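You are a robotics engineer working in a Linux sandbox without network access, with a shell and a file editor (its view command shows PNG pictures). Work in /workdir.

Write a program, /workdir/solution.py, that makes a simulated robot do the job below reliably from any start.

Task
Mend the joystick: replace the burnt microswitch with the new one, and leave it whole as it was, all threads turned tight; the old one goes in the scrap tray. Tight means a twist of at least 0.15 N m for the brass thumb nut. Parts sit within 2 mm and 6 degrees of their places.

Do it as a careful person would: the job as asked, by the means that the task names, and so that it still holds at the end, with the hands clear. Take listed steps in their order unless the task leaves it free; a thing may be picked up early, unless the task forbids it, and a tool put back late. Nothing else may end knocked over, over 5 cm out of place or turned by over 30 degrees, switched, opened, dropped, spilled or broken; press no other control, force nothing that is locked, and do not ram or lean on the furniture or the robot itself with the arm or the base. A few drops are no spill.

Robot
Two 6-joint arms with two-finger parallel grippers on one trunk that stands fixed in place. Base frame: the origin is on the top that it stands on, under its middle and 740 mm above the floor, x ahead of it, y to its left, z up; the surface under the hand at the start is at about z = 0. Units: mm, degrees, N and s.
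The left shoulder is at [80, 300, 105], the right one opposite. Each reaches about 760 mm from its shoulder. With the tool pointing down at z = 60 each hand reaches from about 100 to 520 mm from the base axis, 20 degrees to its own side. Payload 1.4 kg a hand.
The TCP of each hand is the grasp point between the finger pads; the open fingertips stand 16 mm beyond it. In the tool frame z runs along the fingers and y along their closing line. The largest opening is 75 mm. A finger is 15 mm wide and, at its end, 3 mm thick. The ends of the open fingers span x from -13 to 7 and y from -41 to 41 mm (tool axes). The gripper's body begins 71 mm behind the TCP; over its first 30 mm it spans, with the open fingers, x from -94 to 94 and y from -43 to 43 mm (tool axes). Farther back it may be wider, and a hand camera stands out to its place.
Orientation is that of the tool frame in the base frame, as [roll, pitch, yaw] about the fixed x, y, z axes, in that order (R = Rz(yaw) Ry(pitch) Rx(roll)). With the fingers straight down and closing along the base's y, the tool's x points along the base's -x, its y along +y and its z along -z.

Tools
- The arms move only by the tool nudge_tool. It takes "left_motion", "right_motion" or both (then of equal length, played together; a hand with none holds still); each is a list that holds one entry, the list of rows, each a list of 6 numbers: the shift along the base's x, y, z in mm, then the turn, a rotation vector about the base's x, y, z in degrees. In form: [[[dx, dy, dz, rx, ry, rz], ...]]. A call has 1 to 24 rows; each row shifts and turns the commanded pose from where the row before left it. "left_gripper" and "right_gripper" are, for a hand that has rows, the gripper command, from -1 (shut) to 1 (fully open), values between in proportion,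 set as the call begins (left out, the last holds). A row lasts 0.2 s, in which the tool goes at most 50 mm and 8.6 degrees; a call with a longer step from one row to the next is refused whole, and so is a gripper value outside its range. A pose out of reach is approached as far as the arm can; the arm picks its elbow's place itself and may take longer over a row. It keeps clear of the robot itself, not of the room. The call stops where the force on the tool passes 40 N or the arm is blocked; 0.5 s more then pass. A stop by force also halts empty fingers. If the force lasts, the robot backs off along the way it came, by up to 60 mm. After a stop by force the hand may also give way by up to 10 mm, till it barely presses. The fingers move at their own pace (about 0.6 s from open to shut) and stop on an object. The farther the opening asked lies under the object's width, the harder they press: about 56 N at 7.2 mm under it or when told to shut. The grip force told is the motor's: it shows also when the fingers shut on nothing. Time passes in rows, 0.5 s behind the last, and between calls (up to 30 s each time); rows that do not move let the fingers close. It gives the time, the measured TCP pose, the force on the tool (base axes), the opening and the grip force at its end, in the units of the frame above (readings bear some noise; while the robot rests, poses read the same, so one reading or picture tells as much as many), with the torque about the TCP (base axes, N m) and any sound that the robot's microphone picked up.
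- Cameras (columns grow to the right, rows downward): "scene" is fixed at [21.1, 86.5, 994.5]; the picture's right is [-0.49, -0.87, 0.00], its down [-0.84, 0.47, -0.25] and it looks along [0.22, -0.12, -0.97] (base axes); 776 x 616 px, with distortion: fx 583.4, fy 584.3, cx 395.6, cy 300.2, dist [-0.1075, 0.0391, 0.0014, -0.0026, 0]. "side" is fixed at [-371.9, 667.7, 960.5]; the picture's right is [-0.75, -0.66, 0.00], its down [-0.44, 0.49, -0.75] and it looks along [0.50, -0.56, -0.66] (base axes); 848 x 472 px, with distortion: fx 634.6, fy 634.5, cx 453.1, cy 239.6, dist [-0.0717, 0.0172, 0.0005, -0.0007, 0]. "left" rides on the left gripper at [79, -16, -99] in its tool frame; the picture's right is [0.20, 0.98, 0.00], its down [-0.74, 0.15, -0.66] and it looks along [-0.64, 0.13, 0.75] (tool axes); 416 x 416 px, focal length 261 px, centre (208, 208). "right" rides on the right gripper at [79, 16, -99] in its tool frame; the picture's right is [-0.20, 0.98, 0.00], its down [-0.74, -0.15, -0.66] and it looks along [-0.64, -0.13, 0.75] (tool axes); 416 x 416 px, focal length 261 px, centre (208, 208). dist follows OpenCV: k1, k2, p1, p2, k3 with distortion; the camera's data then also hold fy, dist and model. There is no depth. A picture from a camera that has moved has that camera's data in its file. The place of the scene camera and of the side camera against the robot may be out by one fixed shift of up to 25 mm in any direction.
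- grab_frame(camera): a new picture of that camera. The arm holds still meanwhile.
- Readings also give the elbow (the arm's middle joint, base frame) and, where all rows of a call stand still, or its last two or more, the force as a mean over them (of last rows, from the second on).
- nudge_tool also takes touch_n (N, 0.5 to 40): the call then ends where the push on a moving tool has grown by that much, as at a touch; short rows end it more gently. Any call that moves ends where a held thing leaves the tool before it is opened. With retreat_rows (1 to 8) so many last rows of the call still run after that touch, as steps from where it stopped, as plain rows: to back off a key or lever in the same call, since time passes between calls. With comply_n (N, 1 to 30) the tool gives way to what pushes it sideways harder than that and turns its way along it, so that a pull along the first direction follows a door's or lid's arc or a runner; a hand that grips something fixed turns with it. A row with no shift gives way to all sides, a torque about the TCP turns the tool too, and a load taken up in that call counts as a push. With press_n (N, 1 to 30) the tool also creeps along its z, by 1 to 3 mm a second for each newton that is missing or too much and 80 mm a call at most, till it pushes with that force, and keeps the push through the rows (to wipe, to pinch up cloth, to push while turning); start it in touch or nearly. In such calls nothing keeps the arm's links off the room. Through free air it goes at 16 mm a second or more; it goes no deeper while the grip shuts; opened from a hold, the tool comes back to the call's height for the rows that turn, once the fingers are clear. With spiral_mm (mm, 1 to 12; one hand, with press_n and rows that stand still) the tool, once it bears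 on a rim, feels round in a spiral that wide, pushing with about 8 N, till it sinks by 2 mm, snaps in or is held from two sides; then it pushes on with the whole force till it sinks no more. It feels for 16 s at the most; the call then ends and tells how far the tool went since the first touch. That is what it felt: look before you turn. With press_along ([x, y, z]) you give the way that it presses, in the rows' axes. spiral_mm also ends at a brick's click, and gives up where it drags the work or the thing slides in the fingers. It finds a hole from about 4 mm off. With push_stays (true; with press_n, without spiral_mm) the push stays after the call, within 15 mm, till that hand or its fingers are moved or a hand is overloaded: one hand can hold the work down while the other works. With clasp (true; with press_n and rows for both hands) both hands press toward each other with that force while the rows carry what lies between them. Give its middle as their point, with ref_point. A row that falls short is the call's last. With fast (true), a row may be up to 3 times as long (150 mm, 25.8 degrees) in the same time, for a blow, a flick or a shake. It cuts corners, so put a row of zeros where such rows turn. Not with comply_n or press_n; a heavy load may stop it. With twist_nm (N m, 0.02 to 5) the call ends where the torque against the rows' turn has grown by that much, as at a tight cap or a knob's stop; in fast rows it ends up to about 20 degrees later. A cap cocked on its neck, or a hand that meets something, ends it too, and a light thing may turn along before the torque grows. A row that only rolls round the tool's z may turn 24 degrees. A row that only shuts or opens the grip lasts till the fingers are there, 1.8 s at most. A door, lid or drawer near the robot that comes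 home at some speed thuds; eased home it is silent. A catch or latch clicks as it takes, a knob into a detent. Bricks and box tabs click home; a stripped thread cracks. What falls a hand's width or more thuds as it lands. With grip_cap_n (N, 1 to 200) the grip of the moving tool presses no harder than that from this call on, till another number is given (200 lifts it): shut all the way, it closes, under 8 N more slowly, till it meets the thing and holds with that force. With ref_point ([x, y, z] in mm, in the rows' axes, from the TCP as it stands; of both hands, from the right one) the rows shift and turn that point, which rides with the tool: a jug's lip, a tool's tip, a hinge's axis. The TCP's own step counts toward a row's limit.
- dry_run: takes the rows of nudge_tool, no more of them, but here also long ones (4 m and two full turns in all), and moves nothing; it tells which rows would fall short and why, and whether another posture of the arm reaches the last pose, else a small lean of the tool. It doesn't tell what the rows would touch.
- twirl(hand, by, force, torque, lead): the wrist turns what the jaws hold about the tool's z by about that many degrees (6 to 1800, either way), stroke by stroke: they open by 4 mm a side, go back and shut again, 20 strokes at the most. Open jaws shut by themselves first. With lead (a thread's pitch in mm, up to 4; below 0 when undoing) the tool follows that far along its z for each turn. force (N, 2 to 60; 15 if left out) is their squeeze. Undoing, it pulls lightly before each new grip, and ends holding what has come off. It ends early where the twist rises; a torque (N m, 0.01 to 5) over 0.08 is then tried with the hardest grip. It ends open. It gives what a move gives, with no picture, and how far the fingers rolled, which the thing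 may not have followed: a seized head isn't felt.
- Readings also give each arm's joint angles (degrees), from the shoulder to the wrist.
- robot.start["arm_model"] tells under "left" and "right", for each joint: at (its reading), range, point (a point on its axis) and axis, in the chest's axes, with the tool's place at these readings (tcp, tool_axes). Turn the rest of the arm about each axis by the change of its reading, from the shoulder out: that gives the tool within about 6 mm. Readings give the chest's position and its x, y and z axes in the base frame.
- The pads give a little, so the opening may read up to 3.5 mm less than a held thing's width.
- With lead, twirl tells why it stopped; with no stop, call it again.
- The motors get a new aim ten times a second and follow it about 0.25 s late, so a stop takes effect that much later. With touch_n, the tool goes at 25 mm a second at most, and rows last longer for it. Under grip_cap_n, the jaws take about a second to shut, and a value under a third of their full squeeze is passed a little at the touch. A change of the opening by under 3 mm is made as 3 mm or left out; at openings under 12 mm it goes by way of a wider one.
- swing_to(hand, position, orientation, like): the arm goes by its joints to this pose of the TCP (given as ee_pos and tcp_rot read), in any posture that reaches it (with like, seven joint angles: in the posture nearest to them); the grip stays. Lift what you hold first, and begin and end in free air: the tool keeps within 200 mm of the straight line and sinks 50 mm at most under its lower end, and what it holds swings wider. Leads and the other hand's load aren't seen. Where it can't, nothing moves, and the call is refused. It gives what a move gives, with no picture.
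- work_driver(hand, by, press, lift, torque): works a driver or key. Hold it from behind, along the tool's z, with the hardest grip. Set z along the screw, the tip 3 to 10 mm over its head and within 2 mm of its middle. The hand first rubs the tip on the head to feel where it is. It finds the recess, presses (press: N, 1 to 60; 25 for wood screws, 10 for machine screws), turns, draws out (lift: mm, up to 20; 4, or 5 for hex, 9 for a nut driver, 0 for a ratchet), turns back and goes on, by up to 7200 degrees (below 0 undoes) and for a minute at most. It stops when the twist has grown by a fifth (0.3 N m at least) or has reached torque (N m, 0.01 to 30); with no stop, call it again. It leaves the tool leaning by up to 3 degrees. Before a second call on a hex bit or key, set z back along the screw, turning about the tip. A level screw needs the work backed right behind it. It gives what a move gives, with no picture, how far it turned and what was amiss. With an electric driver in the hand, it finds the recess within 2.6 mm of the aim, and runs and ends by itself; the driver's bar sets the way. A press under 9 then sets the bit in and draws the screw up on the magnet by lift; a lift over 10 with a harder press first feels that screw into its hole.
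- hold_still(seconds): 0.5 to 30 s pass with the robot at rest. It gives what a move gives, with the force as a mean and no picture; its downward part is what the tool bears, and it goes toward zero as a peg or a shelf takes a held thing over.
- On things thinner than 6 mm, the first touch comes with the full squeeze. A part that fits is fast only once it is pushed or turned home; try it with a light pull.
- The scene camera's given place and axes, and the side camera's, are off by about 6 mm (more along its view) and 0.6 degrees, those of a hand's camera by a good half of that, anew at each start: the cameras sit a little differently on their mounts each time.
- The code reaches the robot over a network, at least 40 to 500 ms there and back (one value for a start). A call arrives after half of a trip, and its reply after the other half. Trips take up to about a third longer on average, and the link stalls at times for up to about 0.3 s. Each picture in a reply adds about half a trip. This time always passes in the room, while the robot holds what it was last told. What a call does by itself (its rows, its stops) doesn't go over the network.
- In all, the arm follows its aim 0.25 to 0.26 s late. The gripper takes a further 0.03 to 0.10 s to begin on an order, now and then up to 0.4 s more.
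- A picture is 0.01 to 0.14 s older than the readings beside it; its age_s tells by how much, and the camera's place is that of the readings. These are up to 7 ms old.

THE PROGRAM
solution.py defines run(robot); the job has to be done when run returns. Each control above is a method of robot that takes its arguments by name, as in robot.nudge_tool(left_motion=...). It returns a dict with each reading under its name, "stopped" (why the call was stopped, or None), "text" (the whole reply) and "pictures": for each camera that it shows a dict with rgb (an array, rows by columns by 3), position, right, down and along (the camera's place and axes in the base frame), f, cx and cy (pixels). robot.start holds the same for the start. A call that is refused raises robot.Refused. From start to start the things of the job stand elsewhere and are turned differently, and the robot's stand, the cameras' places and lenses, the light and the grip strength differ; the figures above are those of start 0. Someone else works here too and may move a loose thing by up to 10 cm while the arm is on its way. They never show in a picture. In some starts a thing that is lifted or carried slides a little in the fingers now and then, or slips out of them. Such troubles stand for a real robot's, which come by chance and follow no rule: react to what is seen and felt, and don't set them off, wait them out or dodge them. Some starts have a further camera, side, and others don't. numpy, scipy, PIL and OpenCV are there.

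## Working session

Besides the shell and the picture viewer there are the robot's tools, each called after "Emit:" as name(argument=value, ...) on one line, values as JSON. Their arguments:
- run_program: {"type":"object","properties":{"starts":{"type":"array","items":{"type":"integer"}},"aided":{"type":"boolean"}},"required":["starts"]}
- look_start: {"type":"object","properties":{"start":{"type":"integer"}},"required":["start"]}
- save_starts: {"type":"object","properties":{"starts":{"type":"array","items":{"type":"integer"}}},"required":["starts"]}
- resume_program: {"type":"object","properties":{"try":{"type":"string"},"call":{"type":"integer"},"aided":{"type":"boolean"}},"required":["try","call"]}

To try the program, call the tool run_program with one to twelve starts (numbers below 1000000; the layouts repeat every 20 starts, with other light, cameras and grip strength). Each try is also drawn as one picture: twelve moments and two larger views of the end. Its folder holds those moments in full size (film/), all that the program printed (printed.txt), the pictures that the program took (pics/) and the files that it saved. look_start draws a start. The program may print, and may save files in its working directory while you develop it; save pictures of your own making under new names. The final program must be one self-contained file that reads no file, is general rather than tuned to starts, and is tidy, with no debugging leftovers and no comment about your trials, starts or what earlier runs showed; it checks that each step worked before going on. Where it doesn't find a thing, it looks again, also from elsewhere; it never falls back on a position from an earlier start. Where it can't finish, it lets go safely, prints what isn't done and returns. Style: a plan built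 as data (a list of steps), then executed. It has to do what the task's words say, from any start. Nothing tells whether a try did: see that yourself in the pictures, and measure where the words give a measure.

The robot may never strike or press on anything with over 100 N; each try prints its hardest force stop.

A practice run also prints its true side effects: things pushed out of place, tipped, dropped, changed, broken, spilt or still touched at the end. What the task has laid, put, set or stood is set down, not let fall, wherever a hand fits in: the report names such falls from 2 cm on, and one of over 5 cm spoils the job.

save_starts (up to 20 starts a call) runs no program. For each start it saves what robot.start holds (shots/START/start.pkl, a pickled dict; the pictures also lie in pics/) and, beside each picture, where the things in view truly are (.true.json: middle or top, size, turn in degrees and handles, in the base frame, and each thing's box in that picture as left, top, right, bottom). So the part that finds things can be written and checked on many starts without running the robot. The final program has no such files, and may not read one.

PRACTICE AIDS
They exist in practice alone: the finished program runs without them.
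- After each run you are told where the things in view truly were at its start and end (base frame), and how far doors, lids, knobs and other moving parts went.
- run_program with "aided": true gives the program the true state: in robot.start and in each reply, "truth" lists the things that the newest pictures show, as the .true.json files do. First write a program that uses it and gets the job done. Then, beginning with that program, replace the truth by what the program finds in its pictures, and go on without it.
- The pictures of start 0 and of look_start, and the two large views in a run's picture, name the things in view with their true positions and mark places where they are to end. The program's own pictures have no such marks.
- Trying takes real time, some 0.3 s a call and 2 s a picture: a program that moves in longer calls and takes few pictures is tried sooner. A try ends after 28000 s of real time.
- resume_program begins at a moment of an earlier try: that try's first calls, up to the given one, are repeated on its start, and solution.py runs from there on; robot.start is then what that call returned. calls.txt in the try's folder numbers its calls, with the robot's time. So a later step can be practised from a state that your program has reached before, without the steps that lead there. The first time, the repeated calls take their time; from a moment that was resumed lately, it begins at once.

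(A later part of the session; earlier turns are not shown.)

```bash
cd /workdir && cat dev/g_bench.py dev/h_finder.py
```

```text
# ---------------------------------------------------------------- what stands where

SIGHT_NOISE = np.diag([0.15] * 3 + [0.05] * 3) ** 2
CREEP = np.array([0.3, 0.3, 0, 0, 0, 0.1])      # what a loose thing may move between two looks
SHOVE = np.array([3.0, 3.0, 0, 0, 0, 2.0])      # and when it has been pushed or put down
REST = ((210, 430, 190), -40)                   # place and heading of the left tool; the right one's are mirrored
STATIONS = (((230, 290, 200), -90), ((230, 110, 200), -90), ((170, 170, 200), -15), ((330, 130, 190), -110),
            ((200, 230, 200), 50), ((130, 120, 200), -110))   # likewise, to look round from


class Thing:
    """A rigid thing. Its place is given in the frame of what bears it: a hand, another thing or the room."""

    def __init__(self, belief, name, kind, place=None, bearer=None):
        self.belief, self.name, self.kind, self.shape = belief, name, kind, kind.shape
        self.place, self.bearer, self.lost = place, bearer, place is None
        self.seat = place.copy() if bearer else None
        self.span = belief.enrol(self, np.zeros(6))

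    def true_pose(self):
        return self.place if self.bearer is None else self.bearer.true_pose() @ self.place

    def heart(self):
        return self.true_pose() @ pose(self.shape.heart)

    def base(self):
        """The thing that it is part of, else itself."""
        return self.bearer if isinstance(self.bearer, Thing) else self

    def placed(self):
        return self.base().place is not None

    def hand_to(self, bearer, T=None, doubt=np.zeros(6)):
        T = self.true_pose() if T is None else T
        if isinstance(self.bearer, Hand):
            self.bearer.held = None
        if isinstance(bearer, Hand):
            bearer.held = self
        self.bearer, self.place = bearer, T if bearer is None else inv(bearer.true_pose()) @ T
        self.lost = False
        self.belief.loosen(self.span, self.telling(doubt), kept=0.0)

    def telling(self, doubt):
        """A doubt without the turn of a round thing, which nothing shows."""
        return np.array(doubt, float) * [1, 1, 1, 1, 1, self.kind.symmetry > 0]

    def adjust(self, step):
        if step.any():
            self.place = self.place @ pose(self.shape.heart) @ pose(step[:3], step[3:]) @ pose(-self.shape.heart)


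class Bench:
    """The two hands and the things round them: sees them and keeps clear of them."""

    def __init__(self, robot):
        self.belief = Belief()
        self.hands = [Hand(robot, name, self.belief) for name in HANDS]
        self.things = []
        self.add("robot's stand", STAND, np.eye(4))

    def add(self, *arguments):
        self.things.append(Thing(self.belief, *arguments))
        return self.things[-1]

    def other(self, hand):
        return self.hands[hand is self.hands[0]]

    def group(self, thing):
        return [thing] + [t for t in self.things if t.bearer is thing]

    # --- seeing

    def scenery(self, hand, left_out=()):
        """The other things as this hand's camera sees them: those that stand, and those that go with the hand."""
        to_camera = inv(hand.camera())
        rest = [t for t in self.things if t not in left_out and t.placed() and not t.base().lost]
        standing = [(t.shape, to_camera @ t.true_pose()) for t in rest if t.bearer is not hand]
        carried = [(t.shape, to_camera @ t.true_pose()) for t in rest if t.bearer is hand]
        return standing + [(WHOLE_HAND, to_camera @ self.other(hand).true_pose())], hand.own_parts() + carried

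    def match(self, hand, picture, group, doubt):
        """Fit things that move as one with the first of them; the doubt is in its axes, about its heart."""
        frame = group[0].heart()
        parts = [(t.shape, inv(frame) @ t.true_pose()) for t in group]
        doubt = np.diag(np.square(group[0].telling(doubt))) if np.ndim(doubt) == 1 else doubt
        return fit(picture, parts, inv(hand.camera()) @ frame, doubt, *self.scenery(hand, group))

    def colours(self, hand, picture, thing, T=None):
        """How well the picture shows a thing's colours at a pose."""
        T = thing.true_pose() if T is None else T
        return paint(picture, [(thing.shape, inv(hand.camera()) @ T)], sum(self.scenery(hand, [thing]), []))

    def rates(self, hand, thing):
        """How a standing thing would seem to move for each error that the belief holds."""
        rates = np.zeros((6, len(self.belief.doubt)))
        rates[:, hand.span] = -np.linalg.solve(carry(thing.heart(), hand.true_pose()[:3, 3]), hand.error_rates())
        rates[:, thing.span] = np.eye(6)
        return rates

    def sight(self, hand, thing, picture):
        """Fit a standing thing with all that it bears, and learn from it."""
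        self.belief.loosen(thing.span, thing.telling(CREEP))
        rates = self.rates(hand, thing)
        doubt = 2 * rates @ self.belief.doubt @ rates.T + np.diag([1.0] * 3 + [0.3] * 3) ** 2
        found = self.match(hand, picture, self.group(thing), doubt)
        if found.good:
            self.learn(hand, thing, found)
        return found.good

    def learn(self, hand, thing, found):
        """Share what a fit tells between the thing's pose and the arm's error; a surprise is put down to the thing."""
        rates = self.rates(hand, thing)
        for again in (True, False):
            spread = self.belief.doubt @ rates.T
            together = rates @ spread + SIGHT_NOISE
            blend = np.linalg.inv(np.eye(6) + found.sureness @ together)
            pull = blend @ found.told
            if not again or pull @ together @ pull < 20:
                break
            self.belief.loosen(thing.span, thing.telling(SHOVE))
        for member in self.belief.members:
            member.adjust(spread[member.span] @ pull)
        self.belief.doubt -= spread @ blend @ found.sureness @ spread.T
        self.belief.doubt = (self.belief.doubt + self.belief.doubt.T) / 2

    def watch(self, hand, thing):
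        """Look at a standing thing, which has to be where it is believed to be."""
        for _ in range(2):
            picture = hand.look()
            if self.sight(hand, thing, picture):
                return picture
            self.belief.loosen(thing.span, thing.telling(SHOVE))
        thing.lost = True
        raise Trouble(f"the {thing.name} is not where it was")

    def watch_held(self, hand, picture):
        """Correct the pose of the held part in the hand; it may have slid or swung between the pads."""
        part = hand.held
        axes = block_diag(*[part.place[:3, :3]] * 2)
        round_one = part.kind.symmetry == 0
        firm = (0.8, 0.3, 0.3, 0.3, 0.4, 0.7 * (not round_one))
        slid = (3.0, 0.4, 3.0, 0.5, 5.0, 1.0 * (not round_one))
        found, wider = (self.match(hand, picture, [part], axes.T @ np.diag(np.square(d)) @ axes) for d in (firm, slid))
        if wider.good and wider.share > found.share + 0.08:
            found = wider
        if found.good:
            part.adjust(found.step)
        return found.good

    # --- keeping clear

    def clearance(self, hand, T, opening, left_out=(), load=True):
        """How far the hand at this pose, with what it holds, stays from everything else."""
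        points = hand_hull(opening)
        if load and hand.held:
            points = np.vstack([points, apply(hand.held.place, hand.held.shape.mid)])
        points = apply(T, points)
        standing = [(t.shape, t.true_pose()) for t in self.things if t.placed() and t is not hand.held and t not in left_out]
        standing.append((WHOLE_HAND, self.station(self.other(hand))))
        return min(points[:, 2].min(), *(shape.distance(apply(inv(T), points)) for shape, T in standing))

    def station(self, hand, station=REST):
        (x, y, z), yaw = station
        return tool_at((x, hand.side * y, z), hand.side * yaw, 10)

    def route(self, hand, goal, opening, give):
        """The lowest way up, across and down that keeps clear, as joint readings."""
        end = hand.joints_for(goal, give=give)
        if end is None:
            raise Trouble(f"the {hand.name} arm does not reach")
        ends = [(T, self.clearance(hand, T, opening), [q]) for q in (hand.q, end) for T in [hand.true_pose(q)]]

        def lack(a, b):
            """How much room is lacking between two postures, over what their ends leave."""
            count = int(np.abs(b - a)[:4].max() / 2.5 + np.abs(b - a)[5] / 12) + 3
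            poses = [hand.true_pose(q) for q in np.linspace(a, b, count)[1:]]
            need = [min(14, *(room - 2 + 0.25 * norm(gap(T, E)[:2]) + 0.04 * abs(T - E)[2, 3] for E, room, _ in ends)) for T in poses]
            return max(n - self.clearance(hand, T, opening) for n, T in zip(need, poses))

        best, upright = (np.inf, None), 0.0
        for height in (0, 60, 95, 130, 155, 180, 205, 230):
            for T, _, steps in ends:
                q = hand.joints_for(raised(T, height - T[2, 3]), steps[-1], give=35) if T[2, 3] < height - 3 else None
                if q is not None:
                    upright = max(upright, lack(steps[-1], q))
                    steps.append(q)
            up, down = ends[0][2], ends[1][2][::-1]
            best = min(best, (max(upright, lack(up[-1], down[0])), up[1:] + down), key=lambda offer: offer[0])
            if best[0] <= upright:
                break
        if best[0] > 8:
            raise Trouble(f"no clear way for the {hand.name} arm")
        return best[1]

    def travel(self, hand, goal, opening=None, give=4.0):
        """Take a hand to a pose, after the other one has gone to its rest."""
        self.rest(self.other(hand))
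        self.go(hand, goal, opening, give)

    def rest(self, hand):
        if norm(gap(hand.true_pose(), self.station(hand))[:3]) > 30:
            self.go(hand, self.station(hand), None, 35)

    def go(self, hand, goal, opening, give):
        for _ in range(2):
            if hand.sweep(self.route(hand, goal, max(hand.width, opening or 0), give), opening=opening):
                return
        raise Trouble(f"the {hand.name} arm was stopped on its way")


# ---------------------------------------------------------------- finding things

CELL = 2.0
GROUND = np.stack(np.meshgrid(np.arange(-60, 540, CELL), np.arange(-480, 480, CELL)), axis=-1)


def from_above(picture, camera, z, hiding):
    """The picture laid on a level plane: the colours of its cells, and which of them are in plain view."""
    points = apply(inv(camera), np.dstack([GROUND, np.full(GROUND.shape[:2], z)]))
    pixels = picture.project(points)
    coarse = np.stack(np.meshgrid(*(np.arange(2.0, n, 4) for n in picture.size)), axis=-1)
    depth = picture.trace(coarse.reshape(-1, 2), hiding)[0].reshape(coarse.shape[:2])
    cells = np.clip(pixels // 4, 0, np.array(depth.shape[::-1]) - 1).astype(int)
    seen = picture.within(pixels) & (points[..., 2] > 30) & (norm(points, axis=-1) < 650)
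    return picture.sample(pixels), seen & (depth[cells[..., 1], cells[..., 0]] > points[..., 2] + 14)


def patch_places(colours, seen, kind, most=3):
    """Where the view from above has a patch of the size and colour of a kind's top: (x, y, yaw), the best first."""
    like = {name: likeness(colours, np.full(seen.shape, COLOUR[name])) * seen for name in (kind.colour, "white")}
    reach = int(norm(kind.size[:2]) / 2 / CELL) + 8
    offsets = np.stack(np.meshgrid(*[np.arange(-reach, reach + 1) * CELL] * 2), axis=-1)

    def mean(name, window):
        total, count = (cv2.filter2D(np.float32(a), -1, np.float32(window), borderType=cv2.BORDER_CONSTANT)
                        for a in (like[name], seen))
        return total / np.maximum(count, 0.7 * window.sum())

    yaws = np.arange(0, 180, 12) if kind.symmetry else [0]
    scores = []
    for yaw in yaws:
        own = np.abs(offsets @ flat(0, 0, 0, yaw)[:2, :2])
        out = (own - np.array(kind.size[:2]) / 2).max(axis=-1) if kind.symmetry else norm(own, axis=-1) - kind.size[0] / 2
        label = (own - np.array(kind.label or (-9, -9)) / 2).max(axis=-1)
        score = mean(kind.colour, (out < -0.5) & (label > 1.5)) - 0.8 * mean(kind.colour, (out > 3) & (out < 11))
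        scores.append(np.minimum(score, mean("white", label < -0.5)) if kind.label else score)
    best, places = np.max(scores, axis=0), []
    while len(places) < most and best.max() > 0.3:
        cell = np.unravel_index(best.argmax(), best.shape)
        places.append((*GROUND[cell], yaws[np.argmax([score[cell] for score in scores])]))
        best[norm(GROUND - GROUND[cell], axis=-1) < 0.7 * min(kind.size[:2])] = 0
    return places


class Finder(Bench):
    """Looks for things whose places are not known."""

    def __init__(self, robot):
        super().__init__(robot)
        self.board = self.add("board", slab(1, 1, BOARD_TOP, "blue"))
        self.beyond = self.add("room beyond the board", slab(200, 500, 270, "any"))

    def on_board(self, points):
        """How far inside the board's rim these points lie."""
        inside = np.array(self.board.kind.size[:2]) / 2 - np.abs(apply(inv(self.board.place), points)[..., :2])
        return inside.min(axis=-1)

    def map_board(self, views):
        """The board is the large blue patch in some pictures. The hands stay on this side of its far edge."""
        blue = np.zeros(GROUND.shape[:2], np.uint8)
        for picture, camera, hiding in views:
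            colours, seen = from_above(picture, camera, BOARD_TOP, hiding)
            blue |= seen & (likeness(colours, np.full(seen.shape, COLOUR["blue"])) > 0.5)
        count, labels, stats, _ = cv2.connectedComponentsWithStats(cv2.morphologyEx(blue, cv2.MORPH_OPEN, np.ones((7, 7))))
        large = [k for k in range(1, count) if stats[k, cv2.CC_STAT_AREA] * CELL ** 2 > 8000]
        if not large:
            raise Trouble("the board is not in view")
        (x, y), (sx, sy), yaw = cv2.minAreaRect(GROUND[np.isin(labels, large)].astype(np.float32))
        if abs(wrap(yaw, 180)) > 45:
            sx, sy = sy, sx
        self.board.kind = slab(sx, sy, BOARD_TOP, "blue")
        self.board.shape = self.board.kind.shape
        self.board.hand_to(None, flat(x, y, 0, wrap(yaw, 90)))
        self.beyond.hand_to(None, self.board.place @ flat(sx / 2 + 118, 0))

    def levels(self, point):
        """The heights that a thing near this point may stand at."""
        inside = self.on_board(np.r_[point[:2], 0]) if self.board.placed() else 0.0
        return [z for z, possible in ((BOARD_TOP, inside > -25), (0.0, inside < 25)) if possible]

    def rate(self, hand, picture, thing, guess, doubt):
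        """Fit a thing from a guessed pose: how well it then agrees with the picture, and the fit."""
        before, thing.place = thing.place, guess
        found = self.match(hand, picture, self.group(thing), doubt)
        thing.adjust(found.step if found.good else np.zeros(6))
        lost, thing.lost = thing.lost, False
        agrees = found.good * found.share * paint_share(self.colours(hand, picture, self.uppermost(thing)))
        thing.place, thing.lost = before, lost
        return agrees, guess, found

    def uppermost(self, thing):
        """The highest of the large parts of a thing, which is what shows from above."""
        large = [t for t in self.group(thing) if t is thing or min(t.kind.size[:2]) > 40]
        return max(large, key=lambda t: t.kind.size[2] + (t is not thing) * (t.bearer is thing and t.place[2, 3]))

    def guesses(self, hand, thing, top, yaw, height):
        """The poses of a thing whose top, at this height over its foot, seems to lie at a point."""
        eye = hand.camera()[:3, 3]
        if thing.placed():
            yaw = yaw_of(thing.place) + wrap(yaw - yaw_of(thing.place), 180)
        for z in self.levels(top):
            p = eye + (top - eye) * (z + height - eye[2]) / (top[2] - eye[2])
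            for turn in (0, 180)[:1 + (thing.kind.symmetry == 360)]:
                yield flat(p[0], p[1], z, yaw + turn)

    def spot(self, hand, picture, thing):
        """Find a thing anywhere in a picture."""
        upper = self.uppermost(thing)
        height = upper.kind.size[2] + (upper.place[2, 3] if upper is not thing else 0)
        hiding = sum(self.scenery(hand, [*self.group(thing), self.board]), [])
        tries = []
        for x, y, yaw in patch_places(*from_above(picture, hand.camera(), BOARD_TOP + height, hiding), upper.kind):
            for guess in self.guesses(hand, thing, np.array([x, y, BOARD_TOP + height]), wrap(yaw, 180), height):
                tries.append(self.rate(hand, picture, thing, guess, (4, 4, 4, 1.2, 1.2, 6)))
        agrees, guess, found = max(tries, key=lambda t: t[0], default=(0, None, None))
        if agrees > 0.28:
            thing.hand_to(None, guess, (30, 30, 0.3, 0.1, 0.1, 20))
            self.learn(hand, thing, found)
        return not thing.lost

    def over(self, hand, point, yaw, height):
        """Take a hand to where its camera has a point in plain view, from about this height."""
        yaw = hand.bearing(point) + np.clip(wrap(yaw - hand.bearing(point)), -100, 100)
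        for rise in range(height, 230, 25):
            T = tool_at(apply(flat(*point[:2], point[2] + rise, yaw), (25 - 0.4 * (rise - 40), 0, 0)), yaw, 10)
            q = hand.joints_for(T, give=25)
            if q is not None and self.clearance(hand, hand.true_pose(q), hand.width) > 14:
                self.travel(hand, T, give=25)
                return True
        return False

    def find(self, thing):
        """Make sure of a thing's place: if it is lost, look where it was, and then from station to station."""
        if not thing.lost:
            return
        hands = self.hands
        if thing.placed():
            last = np.r_[thing.place[:2, 3], BOARD_TOP + thing.shape.heart[2]]
            hands = sorted(hands, key=lambda hand: hand.distance(last))
            for turn in (0, -70, 70):
                if self.over(hands[0], last, hands[0].bearing(last) + turn, 100) and self.spot(hands[0], hands[0].look(), thing):
                    return
        for station in STATIONS:
            for hand in hands:
                self.travel(hand, self.station(hand, station), give=35)
                if self.spot(hand, hand.look(), thing):
                    return
        raise Trouble(f"the {thing.name} is nowhere to be seen")
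```

```bash
cd /workdir && cat dev/i_carry.py dev/j_mend.py
```

```text
# ---------------------------------------------------------------- picking up and setting down

TIP_GAP = 2.8      # of the fingertips over what the gripped part stands on
SQUEEZE = 3.5      # by which the jaws are told to shut further than the part lets them


def grips(kind):
    """Poses of the tool, in a part's frame, that hold it across its x; each with what speaks against it."""
    for rank, lean in enumerate(kind.leans):
        for yaw in (-90, 90) if kind.symmetry else range(0, 360, 30):
            T = tool_at((0, 0, 0), yaw, lean)
            tip = apply(T, (0, 0, TIP))
            cost = 40 * rank + 60 * (kind.symmetry == 360 and yaw > 0)
            yield cost, moved(T, (0, 0, TIP_GAP + 5.7 * np.sin(np.radians(lean))) - tip)


def strain(hand, tool):
    """What speaks against a pose of the tool: a long or very short reach and a wrist rolled far round."""
    reach, roll = hand.distance(tool[:3, 3]), abs(wrap(heading(tool) - hand.bearing(tool[:3, 3])))
    return (1.4 if tool[2, 3] > 80 else 0.6) * max(reach - 290, 0) + max(190 - reach, 0) + 0.1 * roll + max(roll - 95, 0)


class Carrier(Finder):
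    """Takes parts from place to place."""

    def headroom(self, part, T):
        """How far a part has to go straight up from this pose to be free."""
        for thing in self.things:
            if thing.kind is JOYSTICK and thing.placed():
                x, y, z = (inv(thing.true_pose()) @ T)[:3, 3]
                if max(abs(x), abs(y)) < 60 and z > HOUSING_TOP - 5:
                    return 5 + (PEG_HEIGHT if part.kind.symmetry == 360 else max(STUD_TOP - z, 0))
        return 20.0

    def effort(self, hand, part, T, grip, room):
        """What speaks against a hand coming down with a grip on a part at this pose, that far from other things."""
        tool, opening = T @ grip, part.kind.size[0] + part.kind.room
        above = raised(tool, self.headroom(part, T))
        q = hand.joints_for(tool, give=0.3, margin=3)
        if q is None or hand.joints_for(above, q, give=1.2) is None:
            return np.inf
        low, high = (self.clearance(hand, U, opening, [part, self.board], load=False) for U in (tool, above))
        if min(low, high) < room or apply(tool, HAND_BODY)[:, 2].min() < BOARD_TOP + 10:
            return np.inf
        return strain(hand, tool) + 8 * max(14 - high, 0)

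    def way(self, part, goals, hands=None, room=0.8, start=None):
        """The best hand, grip and goal for taking a part to one of some goals (cost, pose); else None."""
        if start is None and isinstance(part.bearer, Hand):
            holds = [(0, part.bearer, inv(part.place))] * (part.bearer in (hands or self.hands))
        else:
            start = part.true_pose() if start is None else start
            holds = [(cost + self.effort(hand, part, start, grip, 0.8), hand, grip)
                     for hand in hands or self.hands for cost, grip in grips(part.kind)]
        holds, goals = [hold for hold in holds if hold[0] < np.inf], iter(goals)
        while holds and (batch := list(islice(goals, 30))):
            offers = [(a + b + strain(hand, T @ grip), hand, grip, T) for a, hand, grip in holds for b, T in batch]
            for _, hand, grip, T in sorted(offers, key=lambda offer: offer[0])[:150]:
                if self.effort(hand, part, T, grip, room) < np.inf:
                    return hand, grip, T
        return None

    def free_places(self, part, near):
        """Poses on the board where a part would lie well apart from all else: (cost, pose), the nearest first."""
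        sx, sy, _ = np.array(self.board.kind.size) / 2
        cells = apply(self.board.place, [(x, y, BOARD_TOP) for x in np.arange(-sx, sx, 12) for y in np.arange(-sy, sy, 15)])
        others = [t for t in self.things if t.placed() and t.bearer is None and t not in (part, self.board, self.beyond)]
        spread = np.linspace(-0.5, 0.5, 7)
        footprint = np.array([(x, y, 0.5) for x in spread for y in spread]) * part.kind.size
        for p in cells[np.argsort(norm(cells[:, :2] - near[:2], axis=1))]:
            for yaw in range(0, 180, 45):
                T = flat(*p, yaw_of(self.board.place) + yaw)
                points = apply(T, footprint)
                if self.on_board(points).min() > 10 and all(
                        t.shape.distance(apply(inv(t.true_pose()), points)) > (29 if t.kind.leans and not t.kind.size[0] > 40 else 14)
                        for t in others):
                    yield from ((norm(p[:2] - near[:2]), T @ flat(0, 0, 0, turn)) for turn in (0, 180))

    def fetch(self, part, goals, hands=None, room=0.8):
        """Get a part into a hand that can take it to one of the goals, if need be by way of the board."""
        self.locate(part)
        way = self.way(part, goals(), hands, room)
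        if way is None:
            middle = np.array([self.board.place[0, 3] - 60, np.clip(part.true_pose()[1, 3], -60, 60)])
            halts = (halt for halt in islice(self.free_places(part, middle), 600) if self.way(part, goals(), hands, room, halt[1]))
            relay = self.way(part, halts, room=8)
            if relay is None:
                raise Trouble(f"no hand can take the {part.name} to its place")
            self.pick(part, *relay[:2])
            self.set_down(part, relay[2])
            return self.fetch(part, goals, hands, room)
        self.pick(part, *way[:2])
        return way[2]

    def locate(self, part):
        self.find(part.base())

    def pick(self, part, hand, grip):
        if part.bearer is hand:
            return
        base, width = part.base(), part.kind.size[0]
        self.travel(hand, raised(part.true_pose() @ grip, part.kind.size[2] + 12), width + part.kind.room)
        self.watch(hand, base)
        hand.settle(raised(part.true_pose() @ grip, part.kind.size[2] + 3), 1.5, 2, pace=6)
        hand.line(part.true_pose() @ grip, 4)
        self.watch(hand, base)
        hand.settle(part.true_pose() @ grip, 0.8, 3)
        self.clasp(hand, part)
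        hand.line(raised(hand.true_pose(), self.headroom(part, part.true_pose())), 3.5, free=False)
        if not self.watch_held(hand, hand.look()):
            print(f"The {part.name} does not show clearly in the hand.")

    def clasp(self, hand, part):
        """Shut the jaws on a part; they bring it into their middle."""
        width = part.kind.size[0]
        hand.jaws(width - SQUEEZE)
        if hand.squeeze < 4 or not width - SQUEEZE + 0.7 < hand.width < width + 2:
            hand.jaws(width + part.kind.room)
            hand.line(raised(hand.true_pose(), part.kind.size[2] + 10), 6, give=15, free=False)
            part.base().lost = True
            raise Trouble(f"the fingers missed the {part.name}")
        self.belief.loosen(part.base().span, part.base().telling(2 * CREEP))
        part.hand_to(hand)
        part.place[1, 3] -= apply(part.place, part.shape.heart)[1]

    def sink(self, hand, T, short):
        """Go gently down toward a pose. Tells whether the hand got to within that much of it."""
        hand.line(T, 2.5, free=False)
        return hand.true_pose()[2, 3] - T[2, 3] < short

    def release(self, hand, bearer, T, doubt=np.zeros(6)):
        """Let go of the held part, which now lies at this pose, and draw the hand up."""
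        part, tool = hand.held, hand.true_pose()
        hand.line(raised(tool, 0.3), free=False, opening=None)
        part.hand_to(bearer, T, doubt)
        hand.jaws(part.kind.size[0] + part.kind.room)
        hand.line(raised(tool, part.kind.size[2] + 12), 5, give=12, free=False)

    def lower(self, hand, T):
        """Bring the held part down on to a level top, to about this pose."""
        part = hand.held
        self.watch_held(hand, hand.look())
        hand.line(raised(T @ inv(part.place), 4), 6)
        for depth in range(2, 14, 3):
            if not self.sink(hand, raised(T @ inv(part.place), -depth), 1.5):
                break
        x, y = part.true_pose()[:2, 3]
        return flat(x, y, T[2, 3], yaw_of(part.true_pose()))

    def set_down(self, part, T):
        hand = part.bearer
        self.travel(hand, raised(T @ inv(part.place), 18))
        self.release(hand, None, self.lower(hand, T), (1.5, 1.5, 0.1, 0.1, 0.1, 1.5))
        self.watch(hand, part)


# ---------------------------------------------------------------- the work on the joystick

NUT_GRIP = TIP + TIP_GAP                 # of the TCP over a nut's underside
THREAD = STUD_TOP - 0.5 - NUT_SEAT       # how far a nut goes from free to tight
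FEELING = ((0, 0), (0, 0), (1.3, 0), (-1.3, 0), (0, 1.3), (0, -1.3))   # shifts, in the tool's axes, of one try after another


class Mender(Carrier):
    def __init__(self, robot):
        super().__init__(robot)
        self.joystick = self.add("joystick", JOYSTICK)
        self.tray = self.add("scrap tray", TRAY)
        self.add("new switch", SWITCH)
        for name, kind, z in (("link board", LINK, LINK_SEAT), ("gate plate", GATE, GATE_SEAT), ("dust guard", GUARD, GUARD_SEAT)):
            self.add(name, kind, flat(0, 0, z), self.joystick)
        for name, side in (("left nut", 1), ("right nut", -1)):
            self.add(name, NUT, flat(0, side * STUD_Y, NUT_SEAT), self.joystick)

    def named(self, name):
        return next(thing for thing in self.things if thing.name == name)

    def seat_of(self, part):
        return self.joystick.true_pose() @ part.seat

    # --- plates and switches

    def park(self, part):
        """Take a part out and lay it on the board."""
        self.find(self.joystick)
        self.locate(part)
        if part.bearer is None and part.place[2, 3] < BOARD_TOP + 3:
            return
        self.set_down(part, self.fetch(part, lambda: self.free_places(part, self.joystick.place[:2, 3]), room=8))

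    def identify(self, new):
        """Tell the burnt switch from the sound ones by its colour; its seat is the new switch's."""
        self.find(self.joystick)
        hand = min(self.hands, key=lambda hand: hand.distance(self.joystick.place[:3, 3]))
        votes = np.zeros(len(SWITCH_SEATS))
        for turn in (0, 50, -50):
            middle = self.joystick.heart()[:3, 3]
            if not self.over(hand, middle, hand.bearing(middle) + turn, 55):
                continue
            picture = self.watch(hand, self.joystick)
            for k, seat in enumerate(SWITCH_SEATS):
                T, others = inv(hand.camera()) @ self.joystick.place @ seat, sum(self.scenery(hand), [])
                burnt, sound = (paint_share(paint(picture, [(kind.shape, T)], others)) for kind in (BURNT_SWITCH, SWITCH))
                votes[k] += burnt - sound
            if votes.max() > 0.15 and np.sort(votes)[-2] < 0:
                for k, seat in enumerate(SWITCH_SEATS):
                    name, kind = ("burnt switch", BURNT_SWITCH) if k == votes.argmax() else ("sound switch", SWITCH)
                    self.add(name, kind, seat, self.joystick)
                new.seat = SWITCH_SEATS[votes.argmax()]
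                return
        raise Trouble("no switch looks burnt")

    def scrap(self, part):
        """Take a part out and lay it in the scrap tray."""
        self.find(self.joystick)
        self.find(self.tray)
        goal = self.fetch(part, lambda: [(0, self.tray.place @ flat(0, 0, TRAY_FLOOR, yaw)) for yaw in range(0, 360, 15)], room=-9)
        hand, goal = part.bearer, inv(self.tray.place) @ goal
        self.travel(hand, raised(self.tray.place @ goal @ inv(part.place), 40))
        self.watch(hand, self.tray)
        hand.line(raised(self.tray.place @ goal @ inv(part.place), 26), 8)
        self.release(hand, None, self.lower(hand, self.tray.place @ goal), (1.5, 1.5, 0.3, 0.1, 0.1, 2))
        hand.line(raised(hand.true_pose(), 14), 8, give=12)
        self.watch(hand, part)

    def aim(self, hand, part):
        picture = self.watch(hand, self.joystick)
        self.watch_held(hand, picture)

    def mount(self, part):
        """Lower a part over its studs or pegs, on to its seat."""
        self.find(self.joystick)
        turns = (0, 180)[:1 + (part.kind.symmetry == 180)]
        goal = self.fetch(part, lambda: [(turn, self.seat_of(part) @ flat(0, 0, 0, turn)) for turn in turns])
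        part.seat = inv(self.joystick.place) @ goal
        hand, entry = part.bearer, self.headroom(part, goal) - 5

        def tool(height, shift=(0, 0)):
            T = raised(self.seat_of(part), height) @ inv(part.place)
            return moved(T, flat(0, 0, 0, heading(T))[:3, :2] @ shift)

        self.travel(hand, tool(entry + 12))
        for shift in FEELING:
            self.aim(hand, part)
            hand.line(tool(entry + 4, shift), 4)
            hand.settle(tool(entry + 2.5, shift), 0.5, 3)
            if self.sink(hand, tool(entry - 5.5, shift), 3) and self.sink(hand, tool(-2), 3.3):
                self.release(hand, self.joystick, self.seat_of(part))
                return self.check_seated(hand, part)
            self.belief.loosen(self.joystick.span, 3 * CREEP)
            hand.line(tool(entry + 9), 4, free=False)
        raise Trouble(f"the {part.name} does not go down on to its seat")

    def check_seated(self, hand, part):
        self.belief.loosen(self.joystick.span, 3 * CREEP)
        found = self.match(hand, self.watch(hand, self.joystick), [part], (1.5, 1.5, 1.5, 2, 2, 3))
        if not found.good or norm(found.step[:3]) > 1.9 or norm(found.step[3:]) > 4.5:
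            part.adjust(found.step if found.good else np.zeros(6))
            part.hand_to(None, None, (2, 2, 2, 2, 2, 3))
            part.lost = not found.good
            raise Trouble(f"the {part.name} does not sit in its place")

    # --- thumb nuts

    def nut_hand(self, nut):
        """The hand nearest to a nut's stud, and the two headings between which it can roll there."""
        point = raised(self.seat_of(nut), THREAD + NUT_GRIP)[:3, 3]
        hand = min(self.hands, key=lambda hand: hand.distance(point))
        ends = []
        for sense in (-1, 1):
            yaws = (hand.bearing(point) + sense * roll for roll in range(124, 20, -4))
            ends.append(next((yaw for yaw in yaws if hand.joints_for(tool_at(point, yaw), give=0.3, margin=4) is not None), None))
        if None in ends:
            raise Trouble(f"no hand reaches the {nut.name}")
        return hand, *ends

    def on_nut(self, nut, yaw, height=0.0):
        """The tool's pose round a nut on its stud."""
        return tool_at(raised(self.joystick.true_pose() @ nut.place, NUT_GRIP + height)[:3, 3], yaw)

    def straddle(self, hand, nut, yaw):
        """Bring the open fingers down on both sides of a nut."""
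        self.travel(hand, self.on_nut(nut, yaw, 18), NUT.size[0] + NUT.room, give=10)
        self.watch(hand, self.joystick)
        hand.settle(self.on_nut(nut, yaw, 13), 1.5, 2, give=8)
        hand.line(self.on_nut(nut, yaw), 5)
        self.watch(hand, self.joystick)
        hand.settle(self.on_nut(nut, yaw), 1.0, 2)

    def stroke(self, hand, nut, start, end, squeeze=None, press=0.0, pace=20, **options):
        """Roll round a nut's axis. With a squeeze the nut comes along its thread. Tells whether the roll was finished."""
        rise = (end - start) / 360 * PITCH if squeeze else 0.0
        poses = [self.on_nut(nut, start + (end - start) * s, rise * s - press) for s in eased(int(abs(end - start) / pace) + 1)]
        opening = NUT.size[0] + (-squeeze if squeeze else NUT.room)
        through = hand.follow(hand.joints_along(poses, 4), free=not squeeze, wait=1, opening=opening, fast=pace > 8, **options)
        if squeeze:
            if hand.squeeze < 4 or abs(hand.width - NUT.size[0]) > 3.6:
                raise Trouble(f"the fingers have no hold on the {nut.name}")
            nut.place[2, 3] += (end - start - wrap(end - heading(hand.true_pose()) + 60 * np.sign(start - end)) + 60 * np.sign(start - end)) / 360 * PITCH
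        return through

    def comes_off(self, hand, nut, yaw):
        """Pull lightly on the gripped nut."""
        level = self.on_nut(nut, yaw)[2, 3]
        for height, least in ((4, 2.0), (8, 5.5)):
            hand.line(self.on_nut(nut, yaw, height), 2.5, free=False)
            if hand.true_pose()[2, 3] - level < least:
                hand.line(self.on_nut(nut, yaw), free=False)
                return False
        return True

    def unscrew(self, nut):
        """Turn a nut off its stud and lay it on the board."""
        self.find(self.joystick)
        if nut.bearer is self.joystick:
            hand, low, high = self.nut_hand(nut)
            self.straddle(hand, nut, low)
            for count in range(20):
                self.stroke(hand, nut, low, high, 7 if count == 0 else 3)
                nut.place[2, 3] = min(nut.place[2, 3], NUT_SEAT + THREAD)
                if nut.place[2, 3] > NUT_SEAT + THREAD - 0.3 and self.comes_off(hand, nut, high):
                    break
                self.stroke(hand, nut, high, low)
                if count % 3 == 0:
                    self.watch(hand, self.joystick)
            else:
                raise Trouble(f"the {nut.name} does not come off")
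            nut.hand_to(hand, flat(*raised(hand.true_pose(), -NUT_GRIP)[:3, 3], heading(hand.true_pose()) - 90))
        self.park(nut)

    def start_nut(self, nut):
        """Set a nut on its stud and turn it till the thread holds."""
        hand, low, high = self.nut_hand(nut)
        self.fetch(nut, lambda: [(0, raised(self.seat_of(nut), THREAD) @ flat(0, 0, 0, yaw)) for yaw in range(0, 360, 30)], [hand])

        def tool(height):
            T = tool_at((0, 0, 0), high)
            return moved(T, raised(self.seat_of(nut), THREAD + height)[:3, 3] - apply(T, nut.place[:3, 3]))

        self.travel(hand, tool(10), give=8)
        self.aim(hand, nut)
        hand.line(tool(4), 3)
        hand.settle(tool(2.5), 0.5, 3)
        self.sink(hand, tool(-2), 9)
        nut.hand_to(self.joystick, raised(self.seat_of(nut), THREAD))
        for count in range(3):
            self.stroke(hand, nut, high, low, 3, press=2)
            self.stroke(hand, nut, low, high)
        return hand, low, high
```

```bash
cd /workdir && cat tools/xp.py tools/shots.py tools/plan.py tools/ld.py; cat solution.py; ls runs | tail -40
```

```text
# experiment harness: exec'd by solution.py during development
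import glob,sys,pickle,json,time,os,builtins,traceback,copy
exec(open('/workdir/tools/ld.py').read())
_out=open('dev.txt','w')
def print(*a,**k): builtins.print(*a,**k,file=_out,flush=True)
class Log:
    def __init__(s,robot): s.r=robot; s.first=s.start=robot.start; s.Refused=robot.Refused; s.log=[]; s.verbose=False
    def __getattr__(s,n):
        if n.startswith('__'): raise AttributeError(n)
        def f(**k):
            r=getattr(s.r,n)(**k); s.log.append((n,k,r))
            ex=[l for l in r['text'].split('\n') if not any(l.startswith(p) for p in ['left_','right_','time','chest','taken','left joints','right joints'])]
            if n!='grab_frame' and (r['stopped'] or n!='nudge_tool' or s.verbose or ex): print('   #%d'%len(s.log),n,{a:b for a,b in k.items() if 'motion' not in a},r['stopped'],ex,r.get('time_s'))
            return r
        return f
    def save(s): pickle.dump((s.start,s.log),open('log.pkl','wb')); pickle.dump(SHOTS,open('shots.pkl','wb'))
def last_truth(L,*names):
    for n,k,r in L.log[::-1]:
        if 'truth' in r: return [(t['name'][:6],t['centre'],t['yaw'],t['tilt']) for t in r['truth'] if 'tilt' in t and any(a in t['name'] for a in names)]
SHOTS=[]; CUR={}
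def state(b):
    return copy.deepcopy(dict(hands=[{k:v for k,v in h.__dict__.items() if k not in('chain','robot','held','belief','reply')} for h in b.hands],doubt=b.belief.doubt,
        things=[(t.name,[k for k,v in globals().items() if v is t.kind and k.isupper()] or (*t.kind.size,t.kind.colour),t.place,t.bearer and t.bearer.name,t.lost,t.seat,{k:v for k,v in t.__dict__.items() if k not in('belief','name','kind','shape','place','bearer','lost','seat','span')}) for t in b.things]))
def restore(b,st):
    for h,d in zip(b.hands,st['hands']): h.__dict__.update(copy.deepcopy(d)); h.held=None
    for k,(name,kind,place,bearer,lost,seat,extra) in enumerate(copy.deepcopy(st['things'])):
        kind=globals()[kind[0]] if isinstance(kind,list) else slab(*kind)
        if k>=len(b.things): b.add(name,kind)
        t=b.things[k]; t.kind,t.shape,t.place,t.lost,t.seat=kind,kind.shape,place,lost,seat; t.__dict__.update(extra)
        t.bearer=next((x for x in b.hands+b.things if x.name==bearer),None)
        if isinstance(t.bearer,Hand): t.bearer.held=t
    b.belief.doubt=st['doubt'].copy()
def keep(b,tag):
    L=b.hands[0].robot; n=len(L.log)+CUR.get('offset',0)
    pickle.dump(dict(state=state(b),start=L.first,call=n),open(f'state_{n}.pkl','wb')); print('KEPT',tag,'call',n)
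def resume(L,cls,path):
    st=pickle.load(open(path,'rb')); L.first=L.start=st['start']; CUR['offset']=st['call']; b=CUR['b']=cls(L); restore(b,st['state'])
    for h in b.hands: h.reply=L.r.start
    return b
def wrapm(cls,name,before=None,after=None):
    if not hasattr(cls,name): return
    f=getattr(cls,name)
    def g(self,*a,**k):
        if before: before(self,*a,**k)
        r=f(self,*a,**k)
        if after: after(r,self,*a,**k)
        return r
    setattr(cls,name,g)
def num(h): return '#%d'%len(h.robot.log)
def where():
    return '/'.join(f.name for f in traceback.extract_stack() if f.filename=='/tmp/allsrc.py' and f.name not in('look','match','<genexpr>','watch','run','work','attempt'))
def _look(r,h):
    if 'b' in CUR: SHOTS.append(dict(tag=where(),n=len(h.robot.log),hand=h.name,gain=h.gain,state=state(CUR['b'])))
wrapm(Hand,'look',after=_look)
def _match(r,b,h,pic,group,doubt):
    if 'rate' not in where(): print('    fit',num(h),where().split('/')[-1],group[0].name,'%.2f %d'%(r.share,r.amount),r.step if r.good else 'BAD')
wrapm(Bench,'match',after=_match)
wrapm(Finder,'rate',after=lambda r,b,h,p,t,g,d: r[0]>.1 and print('    rate',num(h),t.name,'%.2f'%r[0],g[:3,3].round(),round(yaw_of(g)),'%.2f %d'%(r[2].share,r[2].amount),r[2].step))
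def report(h,T,tag): print('   ',tag,num(h),'miss',gap(h.true_pose(),T),'F',h.force,'w',h.width,h.squeeze,'t',h.reply.get('time_s'))
wrapm(Hand,'line',after=lambda r,h,T,*a,**k: report(h,T,where().split('/')[-1] if 'settle' not in where() else 'trim'))
wrapm(Hand,'jaws',after=lambda r,h,o,**k: print('    jaws',num(h),o,h.width,h.squeeze,h.force))
wrapm(Bench,'go',after=lambda r,b,h,T,*a: print('    go',num(h),h.name,T[:3,3].round(),round(heading(T)),'miss',gap(h.true_pose(),T),'t',h.reply.get('time_s')))
wrapm(Mender,'stroke',after=lambda r,b,h,nut,s,e,*a,**k: print('    stroke',num(h),round(s),round(e),a,k,'miss',gap(h.true_pose(),b.on_nut(nut,e)),'F',h.force,'M',h.reply[h.name+'_ft_torque'][2],'w',h.width,h.squeeze,'h %.2f'%(nut.place[2,3]-NUT_SEAT),'t',h.reply.get('time_s')))
for _n in ('pick','set_down','park','mount','scrap','unscrew','start_nut','screw_on','tighten','identify','inspect'):
    def _b(b,p,*a,_n=_n,**k): print('==',_n,p.name,num(b.hands[0]),*[x.name if isinstance(x,Hand) else (x[:3,3].round(1),round(yaw_of(x))) for x in a if isinstance(x,(Hand,np.ndarray))])
    wrapm(Mender,_n,before=_b)
def place_from_truth(b,n):
    tr=list({(t['name'],t['centre'][2]<50):t for f in glob.glob(f'/workdir/shots/{n%20}/pics/*.true.json') for t in json.load(open(f))['things'] if 'centre' in t}.values())
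    c=[t['centre'] for t in tr if t['name']=='dust guard'][0]
    b.joystick.hand_to(None,flat(c[0],c[1],10),(1,1,.1,.1,.1,.5)); b.board.kind=slab(260,600,10,'blue'); b.board.shape=b.board.kind.shape; b.board.hand_to(None,flat(c[0]+72,c[1])); b.beyond.hand_to(None,b.board.place@flat(248,0))
    for t in tr:
        if t['name']=='scrap tray': b.tray.hand_to(None,flat(*t['centre'][:2],10,t['yaw']),(2,2,.1,.1,.1,1))
        if t['name']=='microswitch' and t['centre'][2]<50: b.named('new switch').hand_to(None,flat(*t['centre'][:2],t['centre'][2]-5,t['yaw']),(3,3,.1,.1,.1,2))
    if b.tray.lost: b.tray.hand_to(None,flat(c[0]-8,c[1]-215,10),(2,2,.1,.1,.1,1))
def start_number(): return int(os.getcwd().split('start')[-1])
import sys,os; os.makedirs('/tmp/mock',exist_ok=True); _cwd=os.getcwd(); os.chdir('/tmp/mock'); sys.path.insert(0,'/workdir/tools')
exec(open('/workdir/tools/xp.py').read()); _quiet=print
say=builtins.print
class Dummy:
    def __init__(s,st): s.start=st; s.log=[]
def load(run):
    st,log=pickle.load(open(f'/workdir/runs/{run}/log.pkl','rb')); S=pickle.load(open(f'/workdir/runs/{run}/shots.pkl','rb'))
    for s in S:
        s['data']=log[s['n']-1][2]['pictures'][s['hand']]; s['pic']=Picture(s['data'],s.get('gain',1)); s['start']=st
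        s['truth']=log[s['n']-1][2].get('truth')
    return st,log,S
def bench(s):
    b=Mender(Dummy(s['start'])); restore(b,s['state']); return b,b.hands[s['hand']=='right'],s['pic']
def overlay(s,names,sc=3,size=None,fitted=True):
    b,h,pic=bench(s); outs=[]; c=None
    for n in names:
        t=b.named(n); g=b.group(t)
        f=b.match(h,pic,g,(1.5,1.5,1.5,1,1,1.5) if fitted else np.full(6,1e-3)); outs.append(f.outline)
        if c is None: c=pic.project(apply(inv(h.camera()),t.heart()[:3,3]))
    return draw(pic,outs,sc,size and (c[0]-size[0]/2,c[1]-size[1]/2,*size),label=f"{s['tag'][-22:]} {s['n']}")
if __name__=='__main__':
    st,log,S=load(sys.argv[1]); sc=float(sys.argv[3]); box=eval(sys.argv[4])
    sel=[s for s in S if any(a==str(s['n']) or (not a.isdigit() and a in s['tag']) for a in sys.argv[5:])]
    mont([draw(s['pic'],[],sc,box,label=f"{s['tag'][-22:]} {s['n']}") for s in sel],int(sys.argv[2]))
# offline check of the motion planning on a layout: perfect sight, kinematic robot
import sys,os; sys.path.insert(0,'/workdir/tools'); os.makedirs('/tmp/mock/'+sys.argv[1],exist_ok=True); os.chdir('/tmp/mock/'+sys.argv[1])
exec(open('/workdir/tools/xp.py').read())
from mock import Mock
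n=int(sys.argv[1]); L=Log(Mock(n)); b=Mender(L)
tr=list({(t['name'],t['centre'][2]<50):t for f in glob.glob(f'/workdir/shots/{n}/pics/*.true.json') for t in json.load(open(f))['things'] if 'centre' in t}.values())
c=[t['centre'] for t in tr if t['name']=='dust guard'][0]
b.joystick.hand_to(None,flat(c[0],c[1],10)); b.board.kind=slab(260,600,10,'blue'); b.board.shape=b.board.kind.shape; b.board.hand_to(None,flat(c[0]+72,c[1])); b.beyond.hand_to(None,b.board.place@flat(248,0))
new=b.named('new switch')
for t in tr:
    if t['name']=='scrap tray': b.tray.hand_to(None,flat(*t['centre'][:2],10,t['yaw']))
    if t['name']=='microswitch' and t['centre'][2]<50: new.hand_to(None,flat(*t['centre'][:2],t['centre'][2]-5,t['yaw']))
if b.tray.lost: b.tray.hand_to(None,flat(c[0]-8,c[1]-215,10))
if new.lost: new.hand_to(None,flat(c[0]-50,c[1]+160,10,77))
Bench.match=lambda s,h,p,g,d: Fit(np.eye(4),.9,50,np.zeros(6),np.zeros((6,6)),np.zeros(6))
Hand.look=lambda s:None
for h in b.hands: h.lag[:]=0; h.learn_lag=lambda *a:None
def sink(s,h,T,short): h.line(T,2.5,free=False); return short>2
Carrier.sink=sink
t0=time.time()
try:
    P=b.beyond.place; b.beyond.place=None
    for h in b.hands: b.rest(h)
    b.beyond.place=P
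    order=['left nut','right nut']
    for k in order: b.unscrew(b.named(k))
    for k in ('dust guard','gate plate','link board'): b.park(b.named(k))
    for k,seat in enumerate(SWITCH_SEATS): b.add(*(("burnt switch", BURNT_SWITCH) if k==1 else ("sound switch", SWITCH)),seat,b.joystick)
    new.seat=SWITCH_SEATS[1]
    b.scrap(b.named('burnt switch')); b.mount(new)
    for k in ('link board','gate plate','dust guard'): b.mount(b.named(k))
    for k in order[::-1]: b.start_nut(b.named(k)); h=b.nut_hand(b.named(k))[0]; h.line(raised(h.true_pose(),20),give=12)
    res='ok'
except Exception as e: print(traceback.format_exc()); res=repr(e); TB=e.__traceback__
picks=[l.split() for l in open('dev.txt') if l.startswith('== pick') or l.startswith('== set_down')]
builtins.print(n,c[:2],res,'cpu %.0f'%(time.time()-t0),'t',L.r.r['time_s'],''.join(p[5][0] if p[1]=='pick' else '.' for p in picks))

import glob,sys,pickle,json
_src=''.join(open(f).read() for f in sorted(glob.glob('/workdir/dev/[a-w]_*.py')))
exec(compile(_src,'/tmp/allsrc.py','exec')); open('/tmp/allsrc.py','w').write(_src)
np.set_printoptions(precision=2,suppress=True,linewidth=220)
def draw(pic,outs,sc=3,box=None,gam=.7,label=''):
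    im=(255*np.clip(pic.rgb[...,::-1],0,1)**gam).astype(np.uint8)
    if box is None: box=(0,0,*pic.size)
    x,y,w,h=map(int,box); x=int(np.clip(x,0,pic.size[0]-w)); y=int(np.clip(y,0,pic.size[1]-h))
    im=cv2.resize(im[y:y+h,x:x+w],None,fx=sc,fy=sc,interpolation=cv2.INTER_CUBIC)
    for k,o in enumerate(outs):
        if o is None or not len(o.at): continue
        g=o.match(np.zeros(len(o.at)),.6)[2]/o.weight
        for a,s,gg in zip(o.at,o.span,g):
            p=((a-.6*s-(x,y)+.5)*sc-.5)*16; q=((a+.6*s-(x,y)+.5)*sc-.5)*16
            cv2.line(im,tuple(p.astype(int)),tuple(q.astype(int)),[(0,255,0),(255,255,0),(255,255,255)][k%3] if gg>.5 else (255,0,255),1,cv2.LINE_AA,4)
    cv2.putText(im,label,(4,14),0,.5,(0,255,255),1)
    return im
def mont(ims,cols,out='/workdir/out/m.png'):
    H=max(i.shape[0] for i in ims);W=max(i.shape[1] for i in ims); rows=-(-len(ims)//cols)
    c=np.zeros((rows*H,cols*W,3),np.uint8)
    for k,i in enumerate(ims): c[k//cols*H:k//cols*H+i.shape[0],k%cols*W:k%cols*W+i.shape[1]]=i
    cv2.imwrite(out,c)
exec(open('/workdir/tools/xp.py').read())
def run(robot):
    L=Log(robot)
    try: job(L)
    except Exception: print(traceback.format_exc())
    finally: L.save()
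def job(L):
    n=start_number(); b=CUR['b']=Mender(L); rng=np.random.default_rng(n)
    for h in b.hands: b.go(h,b.station(h),None,35)
    place_from_truth(b,n); h=b.hands[0]; R={}
    def approach(T,rise,slant,rows,free,up=3):
        q=h.joints_along([T],4)[0]; qa=h.joints_along([raised(T,rise)],4)[0]+slant
        P=list(np.linspace(h.q,qa,up+1)[1:])+[qa+(q-qa)*s for s in eased(rows)]
        h.follow(P,free=free)
    for k in range(14):
        T=tool_at((rng.uniform(190,260),rng.uniform(60,140),rng.uniform(152,160)),rng.uniform(-120,0),14)
        h.sweep([h.joints_for(raised(T,12),give=8)]); 
        J=h.chain.jacobian(h.q)[1]; s5=-np.sign(J[:2,0]@J[:2,4]); S=np.array([.6,0,0,0,.9*s5,1.5])
        T0=T
        for name in rng.permutation(['plain','slant','slow']):
            T=moved(T0,np.r_[rng.normal(size=2)*1.5,0]); al=np.zeros(6)
            for it in range(3):
                approach(moved(T,al),7,S*(name!='plain'),10 if name=='slow' else 5,False); m=gap(T,h.true_pose()); al+=m*(1 if it==0 else .6); R.setdefault(name+str(it),[]).append(m)
            H=h.true_pose(); h.line(raised(H,-6),2.5,free=False); R.setdefault(name+'sink',[]).append(gap(raised(H,-6),h.true_pose()))
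    for k,v in sorted(R.items()): v=np.array(v); print('RES',k,'lat rms %.2f med %.2f'%(np.sqrt(np.mean(v[:,0]**2+v[:,1]**2)),np.median(norm(v[:,:2],axis=1))),'z %.2f %.2f'%(v[:,2].mean(),v[:,2].std()),'rot',np.sqrt(np.mean(v[:,3:]**2,axis=0)))
002_start0
003_start0
004_start0
005_start1
005_start10
005_start2
005_start7
006_start0
006_start2
007_start0
007_start2
008_start19
008_start2
009_start2
010_start2
011_start2
012_start0
012_start1
012_start12
012_start13
012_start16
012_start19
012_start2
012_start3
012_start5
012_start6
012_start8
012_start9
013_start0
013_start1
013_start13
013_start2
013_start5
013_start8
014_start0
014_start1
014_start5
015_start13
015_start8
```

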